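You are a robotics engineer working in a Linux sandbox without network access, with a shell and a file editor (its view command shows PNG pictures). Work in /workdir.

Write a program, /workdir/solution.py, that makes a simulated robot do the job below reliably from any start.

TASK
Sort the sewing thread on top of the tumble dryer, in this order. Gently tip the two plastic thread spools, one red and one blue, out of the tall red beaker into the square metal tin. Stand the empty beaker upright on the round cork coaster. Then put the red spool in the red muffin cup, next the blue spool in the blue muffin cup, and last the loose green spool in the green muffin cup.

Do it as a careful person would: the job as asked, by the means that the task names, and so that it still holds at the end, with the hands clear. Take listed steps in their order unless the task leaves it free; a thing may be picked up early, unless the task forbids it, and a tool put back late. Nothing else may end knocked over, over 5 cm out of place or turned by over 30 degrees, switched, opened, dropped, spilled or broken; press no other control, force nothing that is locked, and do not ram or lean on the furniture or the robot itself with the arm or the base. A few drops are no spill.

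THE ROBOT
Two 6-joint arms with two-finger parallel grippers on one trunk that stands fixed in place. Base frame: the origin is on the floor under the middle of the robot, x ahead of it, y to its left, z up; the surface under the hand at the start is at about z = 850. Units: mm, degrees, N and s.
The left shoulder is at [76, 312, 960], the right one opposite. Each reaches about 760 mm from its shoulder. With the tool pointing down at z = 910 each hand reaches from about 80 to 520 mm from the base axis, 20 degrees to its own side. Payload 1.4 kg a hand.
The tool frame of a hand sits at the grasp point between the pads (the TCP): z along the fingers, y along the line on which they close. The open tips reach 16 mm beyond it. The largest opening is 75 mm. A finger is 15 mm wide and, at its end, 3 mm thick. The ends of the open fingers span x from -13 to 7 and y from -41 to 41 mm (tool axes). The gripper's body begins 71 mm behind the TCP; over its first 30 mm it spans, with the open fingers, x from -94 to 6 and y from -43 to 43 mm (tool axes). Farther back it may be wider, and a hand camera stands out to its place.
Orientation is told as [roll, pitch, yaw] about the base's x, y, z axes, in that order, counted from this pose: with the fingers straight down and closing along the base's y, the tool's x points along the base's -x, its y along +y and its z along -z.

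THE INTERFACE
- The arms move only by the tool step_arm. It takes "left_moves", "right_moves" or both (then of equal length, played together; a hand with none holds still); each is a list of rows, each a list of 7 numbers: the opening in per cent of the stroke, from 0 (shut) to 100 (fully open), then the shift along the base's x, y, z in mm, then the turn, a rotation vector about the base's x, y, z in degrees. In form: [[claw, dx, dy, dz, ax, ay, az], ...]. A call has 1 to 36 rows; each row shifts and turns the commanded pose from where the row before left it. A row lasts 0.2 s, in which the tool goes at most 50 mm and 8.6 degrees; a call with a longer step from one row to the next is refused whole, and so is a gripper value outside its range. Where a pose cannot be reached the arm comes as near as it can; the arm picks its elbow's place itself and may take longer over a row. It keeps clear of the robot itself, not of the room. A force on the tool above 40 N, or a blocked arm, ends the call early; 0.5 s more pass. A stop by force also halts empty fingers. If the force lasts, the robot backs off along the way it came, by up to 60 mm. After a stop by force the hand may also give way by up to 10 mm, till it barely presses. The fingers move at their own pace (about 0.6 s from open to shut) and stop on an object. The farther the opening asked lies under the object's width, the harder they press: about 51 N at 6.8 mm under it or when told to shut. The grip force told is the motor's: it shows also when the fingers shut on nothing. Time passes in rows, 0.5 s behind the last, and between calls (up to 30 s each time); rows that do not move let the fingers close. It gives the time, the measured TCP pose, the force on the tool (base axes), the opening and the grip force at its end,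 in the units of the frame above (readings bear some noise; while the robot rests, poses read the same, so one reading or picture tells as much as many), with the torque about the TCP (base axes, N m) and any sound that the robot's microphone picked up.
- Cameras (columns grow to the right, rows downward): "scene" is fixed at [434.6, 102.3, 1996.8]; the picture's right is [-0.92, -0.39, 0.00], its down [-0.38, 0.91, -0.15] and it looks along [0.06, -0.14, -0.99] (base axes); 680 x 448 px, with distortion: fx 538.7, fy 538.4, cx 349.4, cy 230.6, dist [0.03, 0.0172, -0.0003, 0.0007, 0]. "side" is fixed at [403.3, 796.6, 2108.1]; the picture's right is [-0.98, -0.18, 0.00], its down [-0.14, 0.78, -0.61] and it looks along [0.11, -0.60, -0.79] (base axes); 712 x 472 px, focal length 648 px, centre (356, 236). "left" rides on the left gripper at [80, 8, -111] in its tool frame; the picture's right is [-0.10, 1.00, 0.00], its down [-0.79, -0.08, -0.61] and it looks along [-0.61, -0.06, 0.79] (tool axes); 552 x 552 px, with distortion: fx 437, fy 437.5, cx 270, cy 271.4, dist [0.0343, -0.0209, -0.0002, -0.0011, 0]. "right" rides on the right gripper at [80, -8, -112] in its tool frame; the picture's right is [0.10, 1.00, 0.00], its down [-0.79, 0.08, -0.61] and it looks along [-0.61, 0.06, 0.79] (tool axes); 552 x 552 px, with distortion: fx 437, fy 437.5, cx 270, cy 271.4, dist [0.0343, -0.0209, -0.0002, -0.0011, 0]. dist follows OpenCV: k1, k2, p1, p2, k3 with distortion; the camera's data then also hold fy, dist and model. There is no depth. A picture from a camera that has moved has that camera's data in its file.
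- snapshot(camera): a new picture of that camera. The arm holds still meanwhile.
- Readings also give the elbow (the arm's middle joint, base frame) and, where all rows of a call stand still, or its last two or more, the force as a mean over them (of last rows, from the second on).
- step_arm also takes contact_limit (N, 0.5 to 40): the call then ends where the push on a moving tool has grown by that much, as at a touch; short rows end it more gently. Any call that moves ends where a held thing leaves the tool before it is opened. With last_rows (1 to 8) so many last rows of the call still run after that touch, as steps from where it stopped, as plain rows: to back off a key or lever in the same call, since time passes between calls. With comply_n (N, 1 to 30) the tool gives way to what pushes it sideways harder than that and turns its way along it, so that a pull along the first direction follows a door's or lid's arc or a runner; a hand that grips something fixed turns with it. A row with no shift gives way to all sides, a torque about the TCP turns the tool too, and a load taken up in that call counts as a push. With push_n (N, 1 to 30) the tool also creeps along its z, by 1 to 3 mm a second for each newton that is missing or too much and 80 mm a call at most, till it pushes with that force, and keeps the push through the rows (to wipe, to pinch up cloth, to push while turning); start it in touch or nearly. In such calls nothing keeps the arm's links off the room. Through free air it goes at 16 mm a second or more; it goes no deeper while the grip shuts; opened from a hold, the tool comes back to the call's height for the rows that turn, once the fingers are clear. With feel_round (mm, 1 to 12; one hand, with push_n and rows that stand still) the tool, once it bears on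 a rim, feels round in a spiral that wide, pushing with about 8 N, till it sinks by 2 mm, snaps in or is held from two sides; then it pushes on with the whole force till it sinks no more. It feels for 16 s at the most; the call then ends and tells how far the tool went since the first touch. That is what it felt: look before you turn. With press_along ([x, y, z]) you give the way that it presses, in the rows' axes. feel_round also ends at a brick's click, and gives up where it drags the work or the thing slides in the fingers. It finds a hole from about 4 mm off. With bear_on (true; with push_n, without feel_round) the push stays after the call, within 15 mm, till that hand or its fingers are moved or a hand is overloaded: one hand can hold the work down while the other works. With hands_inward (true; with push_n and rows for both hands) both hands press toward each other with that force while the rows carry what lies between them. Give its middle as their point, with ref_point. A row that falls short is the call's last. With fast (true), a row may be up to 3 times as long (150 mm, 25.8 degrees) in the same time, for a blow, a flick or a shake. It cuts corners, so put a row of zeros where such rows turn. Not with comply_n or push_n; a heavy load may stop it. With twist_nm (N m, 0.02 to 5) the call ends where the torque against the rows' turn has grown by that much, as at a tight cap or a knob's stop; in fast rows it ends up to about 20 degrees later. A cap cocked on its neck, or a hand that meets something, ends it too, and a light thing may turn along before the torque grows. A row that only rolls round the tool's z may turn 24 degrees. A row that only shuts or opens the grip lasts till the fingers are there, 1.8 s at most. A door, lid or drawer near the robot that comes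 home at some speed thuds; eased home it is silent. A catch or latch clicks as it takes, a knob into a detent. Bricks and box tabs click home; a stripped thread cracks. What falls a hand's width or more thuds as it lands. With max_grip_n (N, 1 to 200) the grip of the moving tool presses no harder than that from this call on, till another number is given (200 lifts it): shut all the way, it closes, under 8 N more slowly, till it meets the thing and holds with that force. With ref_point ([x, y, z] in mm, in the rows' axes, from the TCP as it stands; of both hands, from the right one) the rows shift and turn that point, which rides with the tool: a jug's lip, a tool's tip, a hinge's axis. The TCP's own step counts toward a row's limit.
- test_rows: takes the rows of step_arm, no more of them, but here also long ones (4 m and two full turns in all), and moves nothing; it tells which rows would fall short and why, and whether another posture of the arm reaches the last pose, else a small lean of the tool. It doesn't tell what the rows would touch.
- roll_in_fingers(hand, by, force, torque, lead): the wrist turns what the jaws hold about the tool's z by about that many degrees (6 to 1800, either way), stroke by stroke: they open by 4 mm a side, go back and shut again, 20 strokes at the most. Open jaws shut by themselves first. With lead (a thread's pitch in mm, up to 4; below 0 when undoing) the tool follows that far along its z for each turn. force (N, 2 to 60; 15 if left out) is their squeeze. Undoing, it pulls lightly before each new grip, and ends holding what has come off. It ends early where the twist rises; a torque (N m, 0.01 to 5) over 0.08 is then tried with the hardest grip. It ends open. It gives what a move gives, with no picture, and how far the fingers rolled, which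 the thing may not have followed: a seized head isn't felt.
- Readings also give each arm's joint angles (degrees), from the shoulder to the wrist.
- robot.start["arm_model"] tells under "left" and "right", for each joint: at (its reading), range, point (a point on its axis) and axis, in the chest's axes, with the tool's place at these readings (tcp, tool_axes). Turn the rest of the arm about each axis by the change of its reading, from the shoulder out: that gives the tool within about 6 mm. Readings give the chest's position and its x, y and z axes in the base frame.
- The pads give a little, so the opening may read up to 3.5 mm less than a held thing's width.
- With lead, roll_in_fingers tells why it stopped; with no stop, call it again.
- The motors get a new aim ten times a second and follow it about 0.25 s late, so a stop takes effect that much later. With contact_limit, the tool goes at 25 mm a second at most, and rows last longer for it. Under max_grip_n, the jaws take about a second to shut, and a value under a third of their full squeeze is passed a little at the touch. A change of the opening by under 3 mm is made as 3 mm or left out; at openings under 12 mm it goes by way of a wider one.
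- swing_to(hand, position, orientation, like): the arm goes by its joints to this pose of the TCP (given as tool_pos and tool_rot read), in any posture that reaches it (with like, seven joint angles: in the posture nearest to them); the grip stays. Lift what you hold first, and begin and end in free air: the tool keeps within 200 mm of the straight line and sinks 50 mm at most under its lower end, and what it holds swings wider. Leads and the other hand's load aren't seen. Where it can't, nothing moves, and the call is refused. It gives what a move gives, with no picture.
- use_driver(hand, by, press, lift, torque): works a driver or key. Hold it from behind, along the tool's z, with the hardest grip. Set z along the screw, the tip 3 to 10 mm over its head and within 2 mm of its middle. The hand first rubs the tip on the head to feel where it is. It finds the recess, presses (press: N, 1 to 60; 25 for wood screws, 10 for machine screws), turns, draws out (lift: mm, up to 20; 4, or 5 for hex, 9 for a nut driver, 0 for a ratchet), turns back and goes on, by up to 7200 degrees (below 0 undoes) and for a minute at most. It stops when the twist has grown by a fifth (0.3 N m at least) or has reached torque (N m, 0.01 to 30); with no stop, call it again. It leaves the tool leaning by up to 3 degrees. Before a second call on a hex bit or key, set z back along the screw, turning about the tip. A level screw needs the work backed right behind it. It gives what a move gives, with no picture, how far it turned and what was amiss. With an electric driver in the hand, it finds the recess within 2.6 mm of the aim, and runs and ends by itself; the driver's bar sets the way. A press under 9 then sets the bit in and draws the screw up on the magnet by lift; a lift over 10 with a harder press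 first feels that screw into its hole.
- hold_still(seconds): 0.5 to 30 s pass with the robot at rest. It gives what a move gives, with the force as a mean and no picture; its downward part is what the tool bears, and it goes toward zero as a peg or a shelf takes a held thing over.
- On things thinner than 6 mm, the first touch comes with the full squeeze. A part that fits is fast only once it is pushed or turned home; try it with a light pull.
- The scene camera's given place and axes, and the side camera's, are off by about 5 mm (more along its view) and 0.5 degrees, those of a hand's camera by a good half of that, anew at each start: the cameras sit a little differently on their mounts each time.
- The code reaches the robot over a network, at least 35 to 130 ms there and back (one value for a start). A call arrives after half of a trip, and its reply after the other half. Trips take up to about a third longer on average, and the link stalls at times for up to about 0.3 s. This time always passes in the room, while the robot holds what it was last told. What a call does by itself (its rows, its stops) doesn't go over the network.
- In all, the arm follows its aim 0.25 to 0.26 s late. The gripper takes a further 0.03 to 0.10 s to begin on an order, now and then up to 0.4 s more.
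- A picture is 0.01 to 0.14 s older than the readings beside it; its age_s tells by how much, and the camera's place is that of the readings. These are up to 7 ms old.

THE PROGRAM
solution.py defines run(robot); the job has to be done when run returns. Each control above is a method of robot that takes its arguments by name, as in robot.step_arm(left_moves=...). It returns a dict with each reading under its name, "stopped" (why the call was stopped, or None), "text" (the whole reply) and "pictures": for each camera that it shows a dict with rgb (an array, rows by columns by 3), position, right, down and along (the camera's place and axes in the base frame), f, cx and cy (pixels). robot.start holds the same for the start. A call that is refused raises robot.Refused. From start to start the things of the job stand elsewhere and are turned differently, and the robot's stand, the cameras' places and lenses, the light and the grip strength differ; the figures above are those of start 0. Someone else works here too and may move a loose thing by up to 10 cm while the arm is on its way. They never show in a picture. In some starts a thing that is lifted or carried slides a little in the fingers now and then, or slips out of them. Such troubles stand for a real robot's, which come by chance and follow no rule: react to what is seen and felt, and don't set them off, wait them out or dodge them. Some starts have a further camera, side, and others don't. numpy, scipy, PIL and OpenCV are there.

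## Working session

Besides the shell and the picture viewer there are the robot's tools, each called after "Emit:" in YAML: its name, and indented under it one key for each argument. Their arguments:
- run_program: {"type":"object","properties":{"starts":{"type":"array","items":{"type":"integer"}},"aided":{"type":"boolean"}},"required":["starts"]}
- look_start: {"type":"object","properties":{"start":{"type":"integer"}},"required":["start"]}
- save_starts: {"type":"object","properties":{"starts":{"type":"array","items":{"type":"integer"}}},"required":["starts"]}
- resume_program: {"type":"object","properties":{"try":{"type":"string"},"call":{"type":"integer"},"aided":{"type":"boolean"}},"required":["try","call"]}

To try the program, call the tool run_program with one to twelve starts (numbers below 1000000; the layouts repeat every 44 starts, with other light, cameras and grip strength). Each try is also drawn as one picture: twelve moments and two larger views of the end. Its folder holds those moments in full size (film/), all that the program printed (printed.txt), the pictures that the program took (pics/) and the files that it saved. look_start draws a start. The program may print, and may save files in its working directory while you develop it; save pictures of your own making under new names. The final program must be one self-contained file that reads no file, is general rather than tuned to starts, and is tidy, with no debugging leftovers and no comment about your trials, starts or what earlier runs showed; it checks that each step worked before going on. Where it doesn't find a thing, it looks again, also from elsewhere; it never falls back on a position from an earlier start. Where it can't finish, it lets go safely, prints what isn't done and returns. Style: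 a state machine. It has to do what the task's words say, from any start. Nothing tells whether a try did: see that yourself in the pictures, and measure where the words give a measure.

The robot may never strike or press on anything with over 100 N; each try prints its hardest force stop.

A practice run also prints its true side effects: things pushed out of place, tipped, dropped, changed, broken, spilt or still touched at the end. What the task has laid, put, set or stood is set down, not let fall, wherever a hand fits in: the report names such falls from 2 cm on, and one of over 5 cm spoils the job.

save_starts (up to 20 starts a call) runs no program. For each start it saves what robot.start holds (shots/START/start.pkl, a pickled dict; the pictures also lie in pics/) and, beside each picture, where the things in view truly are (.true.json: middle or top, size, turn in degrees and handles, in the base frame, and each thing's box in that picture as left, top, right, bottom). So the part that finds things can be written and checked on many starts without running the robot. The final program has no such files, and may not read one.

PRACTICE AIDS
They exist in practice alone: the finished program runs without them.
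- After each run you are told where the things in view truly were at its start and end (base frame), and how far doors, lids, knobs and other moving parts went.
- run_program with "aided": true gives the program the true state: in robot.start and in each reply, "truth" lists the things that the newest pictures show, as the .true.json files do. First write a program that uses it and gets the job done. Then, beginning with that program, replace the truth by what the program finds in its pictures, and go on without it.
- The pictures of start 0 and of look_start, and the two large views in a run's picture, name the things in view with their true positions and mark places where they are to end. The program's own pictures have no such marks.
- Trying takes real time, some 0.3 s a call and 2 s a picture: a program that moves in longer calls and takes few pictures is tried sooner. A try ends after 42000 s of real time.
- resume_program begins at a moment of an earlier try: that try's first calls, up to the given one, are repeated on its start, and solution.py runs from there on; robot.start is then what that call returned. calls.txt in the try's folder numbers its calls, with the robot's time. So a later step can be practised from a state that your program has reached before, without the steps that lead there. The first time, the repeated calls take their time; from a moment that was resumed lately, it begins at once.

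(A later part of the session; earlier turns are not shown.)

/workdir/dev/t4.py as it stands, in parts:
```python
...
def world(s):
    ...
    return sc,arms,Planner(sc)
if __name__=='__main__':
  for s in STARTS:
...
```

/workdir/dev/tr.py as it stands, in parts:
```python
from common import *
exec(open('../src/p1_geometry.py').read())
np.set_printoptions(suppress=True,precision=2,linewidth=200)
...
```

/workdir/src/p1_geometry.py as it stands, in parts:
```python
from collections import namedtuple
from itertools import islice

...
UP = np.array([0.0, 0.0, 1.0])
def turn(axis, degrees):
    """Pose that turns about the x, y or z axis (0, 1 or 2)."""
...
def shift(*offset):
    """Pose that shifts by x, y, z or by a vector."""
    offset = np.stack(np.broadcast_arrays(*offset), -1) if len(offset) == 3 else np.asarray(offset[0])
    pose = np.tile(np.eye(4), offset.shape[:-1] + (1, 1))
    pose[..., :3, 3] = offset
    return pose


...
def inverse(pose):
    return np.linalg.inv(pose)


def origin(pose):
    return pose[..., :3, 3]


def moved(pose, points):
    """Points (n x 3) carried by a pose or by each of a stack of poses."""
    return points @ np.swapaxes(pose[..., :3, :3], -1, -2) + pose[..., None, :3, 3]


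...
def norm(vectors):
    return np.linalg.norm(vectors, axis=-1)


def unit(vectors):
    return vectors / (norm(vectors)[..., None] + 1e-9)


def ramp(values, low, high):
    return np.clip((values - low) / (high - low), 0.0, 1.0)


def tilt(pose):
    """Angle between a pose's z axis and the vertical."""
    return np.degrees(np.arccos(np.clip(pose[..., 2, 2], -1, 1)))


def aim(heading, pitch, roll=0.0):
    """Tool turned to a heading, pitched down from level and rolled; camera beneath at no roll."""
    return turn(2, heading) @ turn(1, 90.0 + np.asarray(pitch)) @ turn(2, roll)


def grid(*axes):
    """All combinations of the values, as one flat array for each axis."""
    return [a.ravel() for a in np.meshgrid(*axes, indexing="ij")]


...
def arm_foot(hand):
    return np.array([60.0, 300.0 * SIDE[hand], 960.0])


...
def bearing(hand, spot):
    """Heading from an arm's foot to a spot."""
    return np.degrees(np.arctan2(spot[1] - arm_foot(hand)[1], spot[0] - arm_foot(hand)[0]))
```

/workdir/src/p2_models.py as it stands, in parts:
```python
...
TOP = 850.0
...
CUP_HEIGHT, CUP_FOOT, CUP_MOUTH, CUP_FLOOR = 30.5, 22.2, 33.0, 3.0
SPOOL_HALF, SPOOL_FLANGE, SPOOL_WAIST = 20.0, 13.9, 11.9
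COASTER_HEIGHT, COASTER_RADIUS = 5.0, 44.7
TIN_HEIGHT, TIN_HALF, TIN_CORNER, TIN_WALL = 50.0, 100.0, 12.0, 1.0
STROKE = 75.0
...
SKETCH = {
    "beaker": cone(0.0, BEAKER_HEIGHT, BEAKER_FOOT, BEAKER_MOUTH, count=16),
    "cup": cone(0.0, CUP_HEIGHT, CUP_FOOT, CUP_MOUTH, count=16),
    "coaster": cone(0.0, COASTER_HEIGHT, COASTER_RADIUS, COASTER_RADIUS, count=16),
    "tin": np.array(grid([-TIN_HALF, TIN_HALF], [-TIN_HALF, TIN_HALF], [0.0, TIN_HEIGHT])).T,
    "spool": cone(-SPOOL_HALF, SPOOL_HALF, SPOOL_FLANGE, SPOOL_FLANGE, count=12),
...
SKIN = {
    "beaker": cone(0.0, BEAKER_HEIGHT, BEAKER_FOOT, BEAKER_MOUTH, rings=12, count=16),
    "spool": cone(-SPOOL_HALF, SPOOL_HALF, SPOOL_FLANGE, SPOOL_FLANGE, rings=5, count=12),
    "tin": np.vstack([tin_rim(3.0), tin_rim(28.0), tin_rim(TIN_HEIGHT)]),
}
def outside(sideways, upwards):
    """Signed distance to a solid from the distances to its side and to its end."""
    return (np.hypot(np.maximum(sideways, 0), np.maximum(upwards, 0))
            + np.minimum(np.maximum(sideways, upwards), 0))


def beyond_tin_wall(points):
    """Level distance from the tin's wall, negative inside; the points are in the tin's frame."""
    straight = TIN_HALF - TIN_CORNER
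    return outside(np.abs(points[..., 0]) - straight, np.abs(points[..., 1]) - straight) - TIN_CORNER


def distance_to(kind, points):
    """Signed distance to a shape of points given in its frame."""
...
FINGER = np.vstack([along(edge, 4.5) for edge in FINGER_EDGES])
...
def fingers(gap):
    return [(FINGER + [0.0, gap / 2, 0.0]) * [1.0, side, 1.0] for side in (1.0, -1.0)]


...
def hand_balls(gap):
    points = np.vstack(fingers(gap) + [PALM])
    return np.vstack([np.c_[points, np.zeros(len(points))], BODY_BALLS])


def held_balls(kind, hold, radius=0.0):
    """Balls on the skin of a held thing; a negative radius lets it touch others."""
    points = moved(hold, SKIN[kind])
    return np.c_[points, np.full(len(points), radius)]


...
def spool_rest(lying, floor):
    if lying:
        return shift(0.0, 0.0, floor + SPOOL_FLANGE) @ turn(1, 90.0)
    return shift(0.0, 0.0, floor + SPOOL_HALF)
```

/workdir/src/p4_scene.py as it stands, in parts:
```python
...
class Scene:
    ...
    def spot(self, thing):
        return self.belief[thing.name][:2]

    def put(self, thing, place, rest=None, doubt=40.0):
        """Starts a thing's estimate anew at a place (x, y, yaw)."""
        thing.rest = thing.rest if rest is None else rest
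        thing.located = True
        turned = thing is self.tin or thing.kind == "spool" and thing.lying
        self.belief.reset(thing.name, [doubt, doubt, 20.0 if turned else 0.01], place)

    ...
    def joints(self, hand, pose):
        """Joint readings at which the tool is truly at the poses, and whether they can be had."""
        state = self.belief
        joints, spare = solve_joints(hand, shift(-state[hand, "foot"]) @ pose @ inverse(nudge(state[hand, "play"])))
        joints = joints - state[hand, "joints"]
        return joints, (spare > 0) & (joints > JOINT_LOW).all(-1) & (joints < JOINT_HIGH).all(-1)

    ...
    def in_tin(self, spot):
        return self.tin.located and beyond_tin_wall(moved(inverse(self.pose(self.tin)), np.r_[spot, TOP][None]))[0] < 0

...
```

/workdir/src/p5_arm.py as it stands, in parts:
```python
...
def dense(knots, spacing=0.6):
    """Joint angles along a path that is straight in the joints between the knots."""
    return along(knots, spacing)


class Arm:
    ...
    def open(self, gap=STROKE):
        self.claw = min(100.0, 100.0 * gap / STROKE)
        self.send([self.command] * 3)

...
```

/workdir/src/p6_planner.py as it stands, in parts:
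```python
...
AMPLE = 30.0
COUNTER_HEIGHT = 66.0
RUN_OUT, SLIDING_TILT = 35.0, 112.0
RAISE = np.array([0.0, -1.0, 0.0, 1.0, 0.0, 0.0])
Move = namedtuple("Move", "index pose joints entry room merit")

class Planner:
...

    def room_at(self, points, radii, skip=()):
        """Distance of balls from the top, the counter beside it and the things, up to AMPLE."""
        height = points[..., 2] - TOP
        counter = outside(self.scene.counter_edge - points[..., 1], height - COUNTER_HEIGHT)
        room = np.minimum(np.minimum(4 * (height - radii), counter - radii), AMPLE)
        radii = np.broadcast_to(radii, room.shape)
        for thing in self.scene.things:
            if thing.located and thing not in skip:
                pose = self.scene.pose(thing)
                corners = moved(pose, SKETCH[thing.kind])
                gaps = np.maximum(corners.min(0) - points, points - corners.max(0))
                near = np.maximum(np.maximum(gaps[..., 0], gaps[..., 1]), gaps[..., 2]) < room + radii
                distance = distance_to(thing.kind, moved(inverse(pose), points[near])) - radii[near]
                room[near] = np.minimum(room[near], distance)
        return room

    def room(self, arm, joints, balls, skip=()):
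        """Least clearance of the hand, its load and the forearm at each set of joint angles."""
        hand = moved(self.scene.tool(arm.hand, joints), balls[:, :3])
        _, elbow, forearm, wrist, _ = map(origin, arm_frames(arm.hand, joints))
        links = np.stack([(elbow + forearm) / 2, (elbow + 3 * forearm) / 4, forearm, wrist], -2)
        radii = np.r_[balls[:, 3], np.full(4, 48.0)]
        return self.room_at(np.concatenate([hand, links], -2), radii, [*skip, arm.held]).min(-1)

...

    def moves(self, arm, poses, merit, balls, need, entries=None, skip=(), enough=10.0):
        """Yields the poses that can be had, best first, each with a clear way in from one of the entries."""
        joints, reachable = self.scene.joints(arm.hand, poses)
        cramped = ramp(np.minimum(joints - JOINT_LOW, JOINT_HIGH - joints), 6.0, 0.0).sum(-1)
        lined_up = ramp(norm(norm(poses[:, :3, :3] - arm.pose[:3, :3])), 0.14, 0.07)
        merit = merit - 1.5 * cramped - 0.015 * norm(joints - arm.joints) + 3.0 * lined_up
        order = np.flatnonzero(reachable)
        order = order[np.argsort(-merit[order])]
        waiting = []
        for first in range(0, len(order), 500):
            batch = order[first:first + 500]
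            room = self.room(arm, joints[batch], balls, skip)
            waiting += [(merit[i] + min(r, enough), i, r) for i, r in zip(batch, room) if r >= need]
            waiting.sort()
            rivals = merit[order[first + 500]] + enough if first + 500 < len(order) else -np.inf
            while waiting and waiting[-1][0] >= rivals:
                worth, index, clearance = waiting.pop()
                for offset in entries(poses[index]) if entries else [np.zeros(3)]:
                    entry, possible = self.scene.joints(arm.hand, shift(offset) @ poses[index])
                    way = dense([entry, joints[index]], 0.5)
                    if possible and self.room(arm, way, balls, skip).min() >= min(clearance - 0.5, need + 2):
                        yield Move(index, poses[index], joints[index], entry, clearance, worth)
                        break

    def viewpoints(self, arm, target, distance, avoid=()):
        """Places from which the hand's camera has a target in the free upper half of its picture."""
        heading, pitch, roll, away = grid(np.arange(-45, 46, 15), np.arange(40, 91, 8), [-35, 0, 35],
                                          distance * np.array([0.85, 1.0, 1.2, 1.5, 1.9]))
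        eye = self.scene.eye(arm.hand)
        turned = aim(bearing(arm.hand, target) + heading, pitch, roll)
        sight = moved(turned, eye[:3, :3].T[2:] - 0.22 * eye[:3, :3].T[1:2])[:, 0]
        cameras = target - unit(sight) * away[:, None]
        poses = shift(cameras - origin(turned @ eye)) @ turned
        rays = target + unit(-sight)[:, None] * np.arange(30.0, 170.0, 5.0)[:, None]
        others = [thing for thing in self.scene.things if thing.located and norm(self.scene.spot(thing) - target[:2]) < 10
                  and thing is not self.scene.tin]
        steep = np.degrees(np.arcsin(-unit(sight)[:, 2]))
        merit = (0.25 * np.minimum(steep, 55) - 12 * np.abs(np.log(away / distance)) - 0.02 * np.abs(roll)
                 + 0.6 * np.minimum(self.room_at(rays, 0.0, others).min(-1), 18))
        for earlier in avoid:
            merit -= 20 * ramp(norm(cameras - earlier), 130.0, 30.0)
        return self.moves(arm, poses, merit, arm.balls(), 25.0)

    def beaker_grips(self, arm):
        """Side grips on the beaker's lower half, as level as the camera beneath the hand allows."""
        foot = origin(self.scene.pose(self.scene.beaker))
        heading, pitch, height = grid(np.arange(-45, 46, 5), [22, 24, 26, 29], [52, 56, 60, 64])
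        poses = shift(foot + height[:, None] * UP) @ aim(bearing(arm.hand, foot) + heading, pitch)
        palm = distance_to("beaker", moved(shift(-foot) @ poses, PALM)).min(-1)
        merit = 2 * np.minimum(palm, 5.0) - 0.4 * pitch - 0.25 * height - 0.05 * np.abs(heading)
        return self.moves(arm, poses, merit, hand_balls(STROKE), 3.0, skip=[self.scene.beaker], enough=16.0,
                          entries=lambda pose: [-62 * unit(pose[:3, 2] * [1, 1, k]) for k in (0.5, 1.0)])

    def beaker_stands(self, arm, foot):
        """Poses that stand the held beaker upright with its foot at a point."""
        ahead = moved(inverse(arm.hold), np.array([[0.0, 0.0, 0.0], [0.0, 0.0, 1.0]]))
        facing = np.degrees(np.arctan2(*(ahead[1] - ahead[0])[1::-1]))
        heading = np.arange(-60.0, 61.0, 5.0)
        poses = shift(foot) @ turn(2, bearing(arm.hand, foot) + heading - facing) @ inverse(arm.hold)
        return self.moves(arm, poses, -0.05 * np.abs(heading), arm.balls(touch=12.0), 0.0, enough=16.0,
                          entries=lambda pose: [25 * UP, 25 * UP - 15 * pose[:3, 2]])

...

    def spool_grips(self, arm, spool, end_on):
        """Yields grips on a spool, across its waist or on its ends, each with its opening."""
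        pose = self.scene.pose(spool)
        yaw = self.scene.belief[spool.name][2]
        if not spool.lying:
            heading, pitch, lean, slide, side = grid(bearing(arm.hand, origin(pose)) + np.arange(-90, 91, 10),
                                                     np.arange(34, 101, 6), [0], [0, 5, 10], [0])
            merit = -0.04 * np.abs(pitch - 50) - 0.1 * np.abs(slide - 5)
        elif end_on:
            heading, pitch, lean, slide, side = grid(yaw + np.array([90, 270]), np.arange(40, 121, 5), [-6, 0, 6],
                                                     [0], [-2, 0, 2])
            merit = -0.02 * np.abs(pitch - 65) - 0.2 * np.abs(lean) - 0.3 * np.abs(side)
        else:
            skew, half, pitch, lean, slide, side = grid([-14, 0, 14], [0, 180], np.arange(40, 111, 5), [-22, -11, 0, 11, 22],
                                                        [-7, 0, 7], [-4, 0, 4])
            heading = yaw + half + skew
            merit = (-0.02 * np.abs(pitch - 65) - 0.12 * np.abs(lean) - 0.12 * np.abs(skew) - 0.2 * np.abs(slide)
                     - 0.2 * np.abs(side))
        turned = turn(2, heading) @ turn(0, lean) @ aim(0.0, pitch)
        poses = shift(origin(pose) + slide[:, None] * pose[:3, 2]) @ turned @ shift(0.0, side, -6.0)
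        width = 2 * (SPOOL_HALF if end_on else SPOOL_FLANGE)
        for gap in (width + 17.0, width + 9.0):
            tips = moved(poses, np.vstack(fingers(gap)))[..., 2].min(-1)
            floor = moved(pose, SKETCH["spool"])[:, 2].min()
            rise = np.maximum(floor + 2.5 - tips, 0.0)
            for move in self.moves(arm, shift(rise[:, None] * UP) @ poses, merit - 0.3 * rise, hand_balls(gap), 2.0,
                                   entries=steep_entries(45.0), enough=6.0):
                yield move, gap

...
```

View /workdir/dev/z.png

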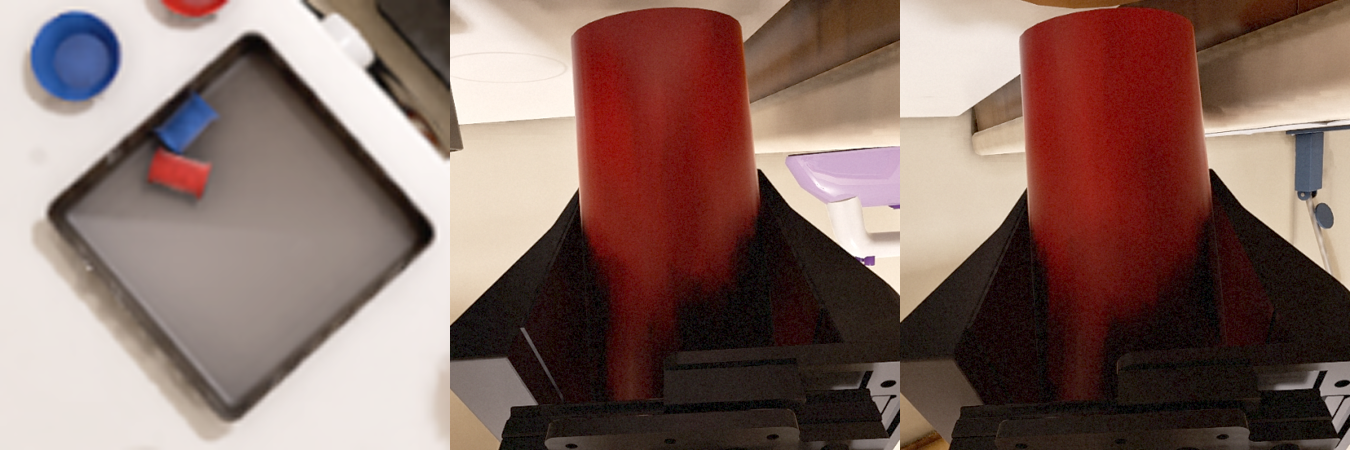

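```bash
cd /workdir && python3 - <<'E'
import re
def sub(f,a,b,c=1):
    s=open(f).read(); assert a in s,(f,a); open(f,'w').write(s.replace(a,b,c))
sub('src/p2_models.py','TIN_HEIGHT, TIN_HALF, TIN_CORNER, TIN_WALL = 50.0, 100.0, 12.0, 1.0','TIN_HEIGHT, TIN_HALF, TIN_CORNER, TIN_WALL = 50.0, 100.0, 12.0, 4.0')
s=open('src/p6_planner.py').read()
a=s.index('    def room_at'); b=s.index('    def room(self')
s=s[:a]+'''    def room_at(self, points, radii, skip=()):
        """Distance of balls from the top, the counter beside it and the things, up to AMPLE."""
        height = points[..., 2] - TOP - radii
        counter = outside(self.scene.counter_edge - points[..., 1], points[..., 2] - TOP - COUNTER_HEIGHT)
        room = np.minimum(np.minimum(FLOOR_EASE * height, counter - radii), AMPLE)
        radii = np.broadcast_to(radii, room.shape)
        for thing in self.scene.things:
            if thing.located and thing not in skip:
                pose = self.scene.pose(thing)
                corners = moved(pose, SKETCH[thing.kind])
                gaps = np.maximum(corners.min(0) - points, points - corners.max(0))
                near = np.maximum(np.maximum(gaps[..., 0], gaps[..., 1]), gaps[..., 2]) < np.maximum(room, 0) + radii
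                local = moved(inverse(pose), points[near])
                distance = distance_to(thing.kind, local) - radii[near]
                if thing is self.scene.tin:
                    distance = np.minimum(distance, np.maximum(FLOOR_EASE * (height[near] - TIN_WALL), beyond_tin_wall(local)))
                elif thing.kind == "spool" and thing.lying:
                    shoved = distance_to("spool", np.abs(local) + [0.0, SHOVE, 0.0]) - radii[near]
                    distance = np.maximum(distance, np.minimum(0.3 * shoved, shoved))
                room[near] = np.minimum(room[near], distance)
        return room

'''+s[b:]
a=s.index('                for offset in entries(poses'); b=s.index('    def viewpoints')
s=s[:a]+'''                for offsets in entries(poses[index]) if entries else [np.zeros((1, 3))]:
                    way, possible = self.scene.joints(arm.hand, shift(np.array(offsets)) @ poses[index])
                    path = dense([*way, joints[index]], 0.5)
                    if possible.all() and self.room(arm, path, balls, skip).min() >= min(clearance - 1.0, need + 2):
                        yield Move(poses[index], joints[index], way, clearance, worth, gap)
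                        break

'''+s[b:]
s=s.replace('def moves(self, arm, poses, merit, balls, need, entries=None, skip=(), enough=10.0):','def moves(self, arm, poses, merit, balls, need, entries=None, skip=(), enough=10.0, gap=None):')
s=s.replace('Move = namedtuple("Move", "index pose joints entry room merit")','Move = namedtuple("Move", "pose joints way room merit gap")')
s=s.replace('COUNTER_HEIGHT = 66.0\n','COUNTER_HEIGHT = 66.0\n# Heights are known best, so room above a floor counts several times; a lying spool rolls aside.\nFLOOR_EASE, SHOVE = 4.0, 6.0\n')
s=s.replace('''entries=lambda pose: [-62 * unit(pose[:3, 2] * [1, 1, k]) for k in (0.5, 1.0)])''','''gap=STROKE, entries=lambda pose: [np.outer([-62, -30], unit(pose[:3, 2] * [1, 1, k])) for k in (0.5, 1)])''')
s=s.replace('''entries=lambda pose: [25 * UP, 25 * UP - 15 * pose[:3, 2]])''','''entries=lambda pose: [[11 * UP]])''')
a=s.index('    def spool_grips')
s=s[:a]+'''    def spool_grips(self, arm, spool, outlook):
        """Yields grips on a spool, best first; outlook rates what can be done with a given hold."""
        pose, yaw = self.scene.pose(spool), self.scene.belief[spool.name][2]
        floor = moved(pose, SKETCH["spool"])[:, 2].min()
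        inward = 8 * unit(origin(self.scene.pose(self.scene.tin)) * [1, 1, 0] - origin(pose) * [1, 1, 0])
        inward = inward * self.scene.in_tin(origin(pose)[:2])

        def grips(width, gap, headings, pitches, skews=(0,), leans=(0,), slides=(0,), sides=(0,)):
            prospects = np.array([[outlook(seated(inverse(
                shift(origin(pose) + slide * pose[:3, 2]) @ aim(headings[0], pitch) @ shift(0.0, 0.0, -GRIP_DEPTH)) @ pose), width)
                for slide in slides] for pitch in pitches])
            heading, skew, lean, side, i, j = grid(headings, skews, leans, sides, range(len(pitches)), range(len(slides)))
            pitch, slide = np.array(pitches)[i], np.array(slides)[j]
            poses = (shift(origin(pose) + slide[:, None] * pose[:3, 2]) @ turn(2, heading + skew) @ turn(0, lean)
                     @ aim(0.0, pitch) @ shift(0.0, side, -GRIP_DEPTH))
            tips = moved(poses, np.vstack(fingers(gap))[np.tile(FINGER[:, 2] > 15, 2)])[..., 2].min(-1)
            rise = np.maximum(floor + 2.0 - tips, 0.0)
            merit = prospects[i, j] - 0.06 * np.abs(lean) - 0.08 * np.abs(skew) - 0.1 * np.abs(side) - 0.25 * rise
            usable = (rise < 9.0) & np.isfinite(merit)
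            return self.moves(arm, (shift(rise[:, None] * UP) @ poses)[usable], merit[usable], hand_balls(gap), -0.5,
                              enough=6.0, gap=gap, entries=lambda at: [
                                  [way[0] + inward, way[1]] for way in steep_entries(at, 48.0, 22.0)])

        thick, long = 2 * SPOOL_FLANGE, 2 * SPOOL_HALF
        if not spool.lying:
            kinds = [grips(thick, gap, bearing(arm.hand, origin(pose)) + np.arange(-90, 91, 15), np.arange(36, 101, 9),
                           slides=(2, 6, 10)) for gap in (thick + 20, thick + 10)]
        else:
            pitches, slides = np.arange(42, 99, 7), (-6, 0, 6)
            kinds = [grips(thick, thick + 18, (yaw, yaw + 180), pitches, (-24, -12, 0, 12, 24), (-10, 0, 10), slides, (-4, 0, 4)),
                     grips(thick, thick + 8, (yaw, yaw + 180), pitches, (-20, -10, 0, 10, 20), np.arange(-24, 25, 8), slides,
                           (-7, -5.5, -4, -2, 0, 2, 4, 5.5, 7)),
                     grips(long, long + 14, (yaw + 90, yaw - 90), pitches, (-16, -8, 0, 8, 16), (-10, 0, 10), (0,), (-3, 0, 3))]
        return merge(*kinds, key=lambda move: -move.merit)

    def cup_drops(self, arm, cup, hold, width):
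        """Poses that hold a spool just above a cup's floor, with room to open the fingers."""
        floor = origin(self.scene.pose(cup)) + CUP_FLOOR * UP
        heading, pitch, roll = grid(bearing(arm.hand, floor) + np.arange(-30, 31, 15), np.arange(6, 91, 6),
                                    np.arange(-75, 76, 15))
        turned = aim(heading, pitch, roll)
        skin = moved(turned @ hold, SKIN["spool"])
        middle = origin(turned @ hold)
        low = np.average(skin, 1, np.broadcast_to(np.exp(-skin[..., 2:] / 12), skin.shape))
        anchor = np.c_[(middle + low)[:, :2] / 2, skin[..., 2].min(-1)]
        which, height, short = grid(np.arange(len(turned)), [3, 6, 10, 14, 19, 25, 32], [0, 4, 8])
        back = unit((arm_foot(arm.hand) - floor) * [1, 1, 0])
        poses = shift(floor + height[:, None] * UP + short[:, None] * back - anchor[which]) @ turned[which]
        fall = poses[:, 2, 3] + middle[which, 2] - floor[2] - SPOOL_FLANGE
        slant = np.minimum(tilt(turned @ hold), 180 - tilt(turned @ hold))
        fall -= (SPOOL_HALF - SPOOL_FLANGE) * ramp(slant, 30, 15)[which]
        merit = -0.25 * fall - 0.5 * np.maximum(fall - 14, 0) - 0.03 * np.abs(roll[which]) - 0.4 * short
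        balls = np.vstack([hand_balls(width + RELEASE), held_balls("spool", hold, -1.5)])
        return self.moves(arm, poses, merit, balls, 2.0, entries=lambda at: steep_entries(at, 38.0, 18.0), enough=5.0)


def steep_entries(pose, far, near):
    """Ways in from straight above, else from farther and farther back along the fingers."""
    return [np.outer([far, near], unit(UP - back * pose[:3, 2])) for back in (0.0, 0.4, 1.2)]


def seated(hold):
    """A spool's pose in the tool frame once the pads have centred it and squared it up."""
    axis = hold[:3, 2] * ([0, 1, 0] if abs(hold[1, 2]) > 0.75 else [1, 0, 1])
    return shift(origin(hold) * [1, 0, 1]) @ turn(2, np.degrees(np.arctan2(axis[1], axis[0]))) @ turn(
        1, np.degrees(np.arccos(unit(axis)[2])))
'''
s=s.replace('RUN_OUT, SLIDING_TILT','GRIP_DEPTH, RELEASE = 6.0, 6.0\nRUN_OUT, SLIDING_TILT',1)
open('src/p6_planner.py','w').write(s)
sub('src/p1_geometry.py','from itertools import islice','from heapq import merge\nfrom itertools import islice')
E
cd dev && cat > t5.py <<'E'
from t4 import *
def cases(sc):
    T=sc.pose(sc.tin); ty=(sc.belief['tin'][2]+45)%90-45; T=shift(*sc.spot(sc.tin),0.)@turn(2,ty); w=96-13.9; out=[]
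    for name,pts in dict(right=[(u,-w,0) for u in(-74,-35,0,35,74)],far=[(w,u,90) for u in(-74,-35,0,35,74)],near=[(-w,u,90) for u in(-74,-35,0,35,74)],left=[(u,w,0) for u in (-50,0,50)],
        rperp=[(u,-76,90) for u in(-50,0,50)],mid=[(0,-20,a) for a in (0,45,90,135)]).items():
        out.append((name,[(*moved(T,np.array([[x,y,0.]]))[0,:2],a+ty) for x,y,a in pts]))
    return out
if __name__=='__main__':
  for s in map(int,sys.argv[1:]):
    sc,arms,pl=world(s); sp=sc.spools['red']; t0=time.time()
    for h in ('right','left'):
        o=f'{s} {h[0]} D={norm(sc.spot(sc.tin)-arm_foot(h)[:2]):.0f}'
        for name,pts in cases(sc):
            o+=' | '+name
            for p in pts:
                sc.put(sp,p,spool_rest(True,TOP+4),1.)
                m=next(pl.spool_grips(arms[h],sp,lambda hold,w:0. if w<30 else -2.),None)
                o+=' -' if m is None else ' %.0f%s'%(m.room,'e' if m.gap>50 else '')
        print(o,'%.0fs'%(time.time()-t0),flush=True)
E
python3 t5.py 1 2 6 24 40 & python3 t5.py 4 14 21 30 43; wait
```

```text
1 r D=589 | right 5 5 5 5 5 | far 0e 2e 2e - - | near 5 5 5 5 5 | left 5 4 - | rperp 6 5 3 | mid 8 6 6 6e 17s
4 r D=583 | right 5 5 5 5 5 | far 1 2e 2e 2e - | near 5 5 5 5 5 | left 4 4 - | rperp 6 5 4 | mid 8 8 8 5e 19s
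4 l D=633 | right 1 5 4 - - | far - - - - - | near 6 6 6 6 6 | left 5 5 2 | rperp 2e 2 - | mid 8 5 7e 6 28s
1 l D=545 | right 3 5 5 4 -0 | far - 2e 2e 2e 1 | near 5 5 5 5 5 | left 5 5 4 | rperp 5 6 4 | mid 8 8 8 8 39s
14 r D=512 | right 5 5 5 5 5 | far 4 4 4 3 1 | near 5 5 5 5 5 | left 5 5 4 | rperp 6 6 8 | mid 8 8 8 8 32s
2 r D=506 | right 5 5 5 5 5 | far 2 4 4 3 1 | near 5 5 5 5 5 | left 5 5 5 | rperp 8 6 7 | mid 8 8 8 9 32s
14 l D=559 | right 1 5 5 3 - | far - 2e 2e 2e 1e | near 5 5 5 5 5 | left 5 5 3 | rperp 5 6 4 | mid 8 7e 6 8 53s
2 l D=515 | right 3 5 5 4 1 | far 1 4 5 5 3 | near 5 5 5 5 5 | left 5 5 5 | rperp 5 6 6 | mid 8 8 8 6 58s
21 r D=575 | right 5 5 5 5 3 | far - 2e 2e 2e - | near 5 5 5 5 5 | left 5 5 -0 | rperp 5 3 3 | mid 6 6 5e 6 21s
6 r D=607 | right 5 5 5 5 3 | far - 2e - - - | near 6 5 6 6 6 | left 5 5 - | rperp 2 3 1 | mid 8 6 7e 6 15s
21 l D=570 | right 1 4 4 2e - | far - 3 4 5 2 | near 5 5 5 5 5 | left 5 5 5 | rperp 5 5 4 | mid 8 7e 8 8 40s
6 l D=600 | right 1 4 2e - - | far - - 2e 2e 0e | near 6 5 5 5 5 | left 5 5 5 | rperp 4 3 2 | mid 8 5e 8 6 28s
30 r D=638 | right 6 5 5 6 2 | far - - - - - | near 6 5 5 6 4 | left 1 - - | rperp 1 3 1 | mid 8 6 7e 7e 11s
30 l D=637 | right 1 5 4 - - | far - - - - - | near 6 6 6 6 4 | left 5 5 2 | rperp 1e 2 - | mid 8 4e 7e 6 19s
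24 r D=582 | right 5 5 5 5 5 | far 1 4 1 -0 - | near 5 5 5 5 5 | left 1 2e - | rperp 6 8 4 | mid 8 8 8 7e 18s
43 r D=714 | right 3 5 6 - - | far - - - - - | near 1 1 4 1 1 | left - - - | rperp 2e - - | mid 2 2 - - 3s
43 l D=704 | right - - - - - | far - - - - - | near 2 4 4 4 1 | left 5 6 - | rperp - - - | mid - - - - 5s
24 l D=571 | right 5 5 5 4 3 | far - 2e 2e 2e - | near 5 5 5 5 5 | left 5 5 5 | rperp 4 4 2 | mid 6 6 5e 8 29s
40 r D=650 | right 6 5 5 3 2 | far - - - - - | near 6 5 6 6 2 | left - - - | rperp 2e 2 1 | mid 8 6 7e 7e 5s
40 l D=610 | right 3 5 5 3 - | far - - - 2e - | near 6 6 5 5 6 | left 5 5 3 | rperp 2 2 1 | mid 8 6 7e 6 13s
```

```bash
cd /workdir/dev && grep -n "def \|^class " ../src/p6_planner.py && cat > t.py <<'E'
from t5 import *
sc,arms,pl=world(1); sp=sc.spools['red']
for name,pts in cases(sc):
  for p in pts[2:3]:
    sc.put(sp,p,spool_rest(True,TOP+4),1.)
    for m in islice(pl.spool_grips(arms['right'],sp,lambda hold,w:0. if w<30 else -2.),2):
        H=inverse(m.pose)@sc.pose(sp); tips=[moved(m.pose,f[FINGER[:,2]>15]).mean(0)-origin(sc.pose(sp)) for f in fingers(m.gap)]
        print(name,'gap %.0f room %.1f merit %.1f'%(m.gap,m.room,m.merit),'hold',origin(H),'axis',H[:3,2]*10,'z',m.pose[:3,2]*10,'tips',*tips)
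E
python3 t.py
```

```text
17:class Planner:
20:    def __init__(self, scene):
23:    def room_at(self, points, radii, skip=()):
45:    def room(self, arm, joints, balls, skip=()):
53:    def route(self, arm, goal, gap=None):
57:        def raised(joints):
78:    def way_out(self, arm, offsets, skip=()):
86:    def moves(self, arm, poses, merit, balls, need, entries=None, skip=(), enough=10.0, gap=None):
110:    def viewpoints(self, arm, target, distance, avoid=()):
129:    def beaker_grips(self, arm):
139:    def beaker_stands(self, arm, foot):
148:    def relief(self, skip, margin):
163:    def pours(self, arm, tilts, landing):
169:        def lowered(turned, lip, spot):
202:    def spool_grips(self, arm, spool, outlook):
209:        def grips(width, gap, headings, pitches, skews=(0,), leans=(0,), slides=(0,), sides=(0,)):
237:    def cup_drops(self, arm, cup, hold, width):
258:def steep_entries(pose, far, near):
263:def seated(hold):
right gap 46 room 5.0 merit 2.9 hold [-4.4  4.  10.1] axis [-7.5  0.   6.6] z [ 6.6  0.  -7.5] tips [ 0.6 20.4 -7.3] [  0.6 -28.4  -7.3]
right gap 46 room 5.0 merit 2.9 hold [-4.8  4.   9.6] axis [-8.3  0.   5.6] z [ 5.6  0.  -8.3] tips [-0.4 20.4 -8. ] [ -0.4 -28.4  -8. ]
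far gap 54 room 1.8 merit -4.2 hold [ 3.7 -0.9  9.3] axis [1.3 9.8 1.2] z [ 7.4  1.2 -6.6] tips [ 7.4 29.2  3.4] [  7.4 -26.9  -6.5]
far gap 54 room 1.6 merit -4.6 hold [ 3.3 -3.8  9. ] axis [1.3 9.8 1.2] z [ 7.4  1.2 -6.6] tips [ 7.4 32.2  3.4] [  7.4 -24.   -6.5]
near gap 46 room 5.0 merit 3.2 hold [-4.4 -4.  10.1] axis [-7.5  0.   6.6] z [ 0.   6.6 -7.5] tips [-28.4   0.6  -7.3] [20.4  0.6 -7.3]
near gap 46 room 5.0 merit 3.2 hold [ 0.2 -4.   6.2] axis [-7.5  0.   6.6] z [ 0.   6.6 -7.5] tips [-28.4   6.6  -7.3] [20.4  6.6 -7.3]
rperp gap 36 room 3.5 merit -2.3 hold [ 7.6 -0.5 12.3] axis [-9.7 -0.   2.2] z [ 4.   2.2 -8.9] tips [-17.4   8.2  -9.9] [18.   8.2  5.9]
rperp gap 54 room 2.4 merit -2.4 hold [0.2 3.  6.3] axis [-1.2  9.9  0.8] z [ 5.5  0.8 -8.3] tips [ 2. 26. -8.] [  9.9 -30.4  -8. ]
mid gap 46 room 6.2 merit 3.4 hold [-4.3  1.2 10. ] axis [-7.4  2.1  6.4] z [ 1.4  6.4 -7.5] tips [-22.5   5.5  -7.3] [25.2 -4.7 -7.3]
mid gap 46 room 6.2 merit 3.4 hold [0.2 0.  6.2] axis [-7.4  2.1  6.4] z [ 1.4  6.4 -7.5] tips [-22.5  11.5  -7.3] [25.2  1.3 -7.3]
```

```bash
cd /workdir && python3 - <<'E'
s=open('src/p6_planner.py').read()
a=s.index('            tips = moved(poses, np.vstack(fingers(gap))'); b=s.index('        thick, long')
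s=s[:a]+'''            between = np.array(grid([-7.0, 7.0], np.linspace(-gap / 2, gap / 2, 11), [16.0])).T
            rise = np.maximum(floor + 2.0 - moved(poses, between * [1, 1 + 6 / gap, 1])[..., 2].min(-1), 0.0)
            poses = shift(rise[:, None] * UP) @ poses
            free = self.room_at(moved(poses, between), 0.0, [spool]).min(-1) > 0
            lost = rise * (1.0 if width == thick else 0.5)
            merit = (prospects[i, j] - 0.05 * np.abs(lean) - 0.08 * np.abs(skew) - 0.1 * np.abs(side) - 0.15 * lost
                     - 0.5 * np.maximum(lost - 4, 0))
            usable = free & (lost < 8.0) & np.isfinite(merit)
            return self.moves(arm, poses[usable], merit[usable], hand_balls(gap), -0.5, enough=6.0, gap=gap,
                              entries=lambda at: [[far + inward, near] for far, near in steep_entries(at, 48.0, 22.0)])

'''+s[b:]
open('src/p6_planner.py','w').write(s)
E
cd dev; python3 t.py; (python3 t5.py 1 2 6 24 40 > a.txt &  python3 t5.py 4 14 21 30 43 > b.txt; wait; cat a.txt b.txt)
```

```text
far gap 54 room 1.8 merit -3.2 hold [ 3.7 -0.9  9.3] axis [1.3 9.8 1.2] z [ 7.4  1.2 -6.6] tips [ 7.4 29.2  3.4] [  7.4 -26.9  -6.5]
far gap 54 room 1.8 merit -3.5 hold [4.1 2.  9.7] axis [1.3 9.8 1.2] z [ 7.4  1.2 -6.6] tips [ 7.4 26.3  3.4] [  7.4 -29.9  -6.5]
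rperp gap 36 room 2.4 merit -3.0 hold [ 8.  -1.3  8.7] axis [-9.   1.7  4. ] z [ 3.2  4.  -8.6] tips [-17.1  13.6  -8.4] [19.7  7.1  2.3]
rperp gap 36 room 1.9 merit -3.0 hold [7.8 0.5 8.3] axis [-9.   1.7  4. ] z [ 3.2  4.  -8.6] tips [-15.2  13.3  -8.4] [21.6  6.8  2.3]
mid gap 46 room 6.2 merit 3.4 hold [-4.3  1.2 10. ] axis [-7.4  2.1  6.4] z [ 1.4  6.4 -7.5] tips [-22.5   5.5  -7.3] [25.2 -4.7 -7.3]
mid gap 46 room 6.2 merit 3.4 hold [0.2 0.  6.2] axis [-7.4  2.1  6.4] z [ 1.4  6.4 -7.5] tips [-22.5  11.5  -7.3] [25.2  1.3 -7.3]
1 r D=589 | right - 3e - - - | far - 2e 2e - - | near -0 - - - - | left 1 2e - | rperp 6 5 2 | mid 8 6 6 6e 15s
1 l D=545 | right - 2e 2e 2e - | far - 2e 2e 2e - | near -0 3e 3e 3e -0 | left 3e 5e - | rperp 5 6 4 | mid 8 8 8 8 29s
2 r D=506 | right - 7e 5e 5e -0 | far - 2e 2e 2e - | near -0 7e 5e 5e -0 | left 2e 2e 2e | rperp 8 6 8 | mid 8 8 8 9 19s
2 l D=515 | right - 2e 2e 2e - | far - 2e 2e 2e - | near -0 5e 5e 7e - | left 5e 5e 3e | rperp 5 6 6 | mid 8 8 8 6 35s
6 r D=607 | right - - - - - | far - 2e - - - | near - - - - - | left 1 - - | rperp 2 3 1 | mid 8 6 7e 6 14s
6 l D=600 | right - 2e 2e - - | far - - 2e 2e - | near - - - - - | left -0e - - | rperp 4 3 2 | mid 8 5e 8 6 24s
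24 r D=582 | right - 3e - - - | far - 2e 2e - - | near - 3e - - - | left 2e 2e - | rperp 6 8 4 | mid 8 8 8 7e 14s
24 l D=571 | right - 5e 2e - - | far - 2e 2e 2e - | near - -0e -0e -0 -0 | left 1e - - | rperp 4 4 2 | mid 6 6 5e 8 29s
40 r D=650 | right - - - - - | far - - - - - | near - - - - - | left - - - | rperp 1 2 1 | mid 8 6 7e 7e 6s
40 l D=610 | right - 2e - - - | far - - - 2e - | near - - - - - | left - - - | rperp 2 2 1 | mid 8 6 7e 6 12s
4 r D=583 | right - 3e - - - | far - 2e 2e 2e - | near - 3e - - - | left 1 2e - | rperp 6 5 4 | mid 8 8 8 5e 16s
4 l D=633 | right - - - - - | far - - - - - | near - - - - - | left - - - | rperp 1 2 - | mid 8 5 7e 6 26s
14 r D=512 | right - 7e 5e 5e -0 | far - 2e 2e 2e - | near -0 7e 5e 5e -0 | left 2e 2e 2e | rperp 6 6 8 | mid 8 8 8 8 18s
14 l D=559 | right - 2e 2e 2e - | far - 2e 2e 2e - | near - - 3e 3e - | left 1e - - | rperp 5 6 4 | mid 8 7e 6 8 32s
21 r D=575 | right - 5e - - - | far - 2e 2e 2e - | near -0 -0 -0e - - | left 1 2e - | rperp 5 3 3 | mid 6 6 5e 6 14s
21 l D=570 | right - 2e 2e 2e - | far - 2e 2e 2e - | near - - 3e 3e - | left -0e 3e - | rperp 5 5 4 | mid 8 7e 8 8 25s
30 r D=638 | right - - - - - | far - - - - - | near - - - - - | left - - - | rperp 1 2 1 | mid 8 6 7e 7e 11s
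30 l D=637 | right - - - - - | far - - - - - | near - - - - - | left - - - | rperp 1 1 - | mid 8 4e 7e 6 21s
43 r D=714 | right - - - - - | far - - - - - | near - - - - - | left - - - | rperp 1e - - | mid 2 2 - - 7s
43 l D=704 | right - - - - - | far - - - - - | near - - - - - | left - - - | rperp - - - | mid - - - - 15s
```

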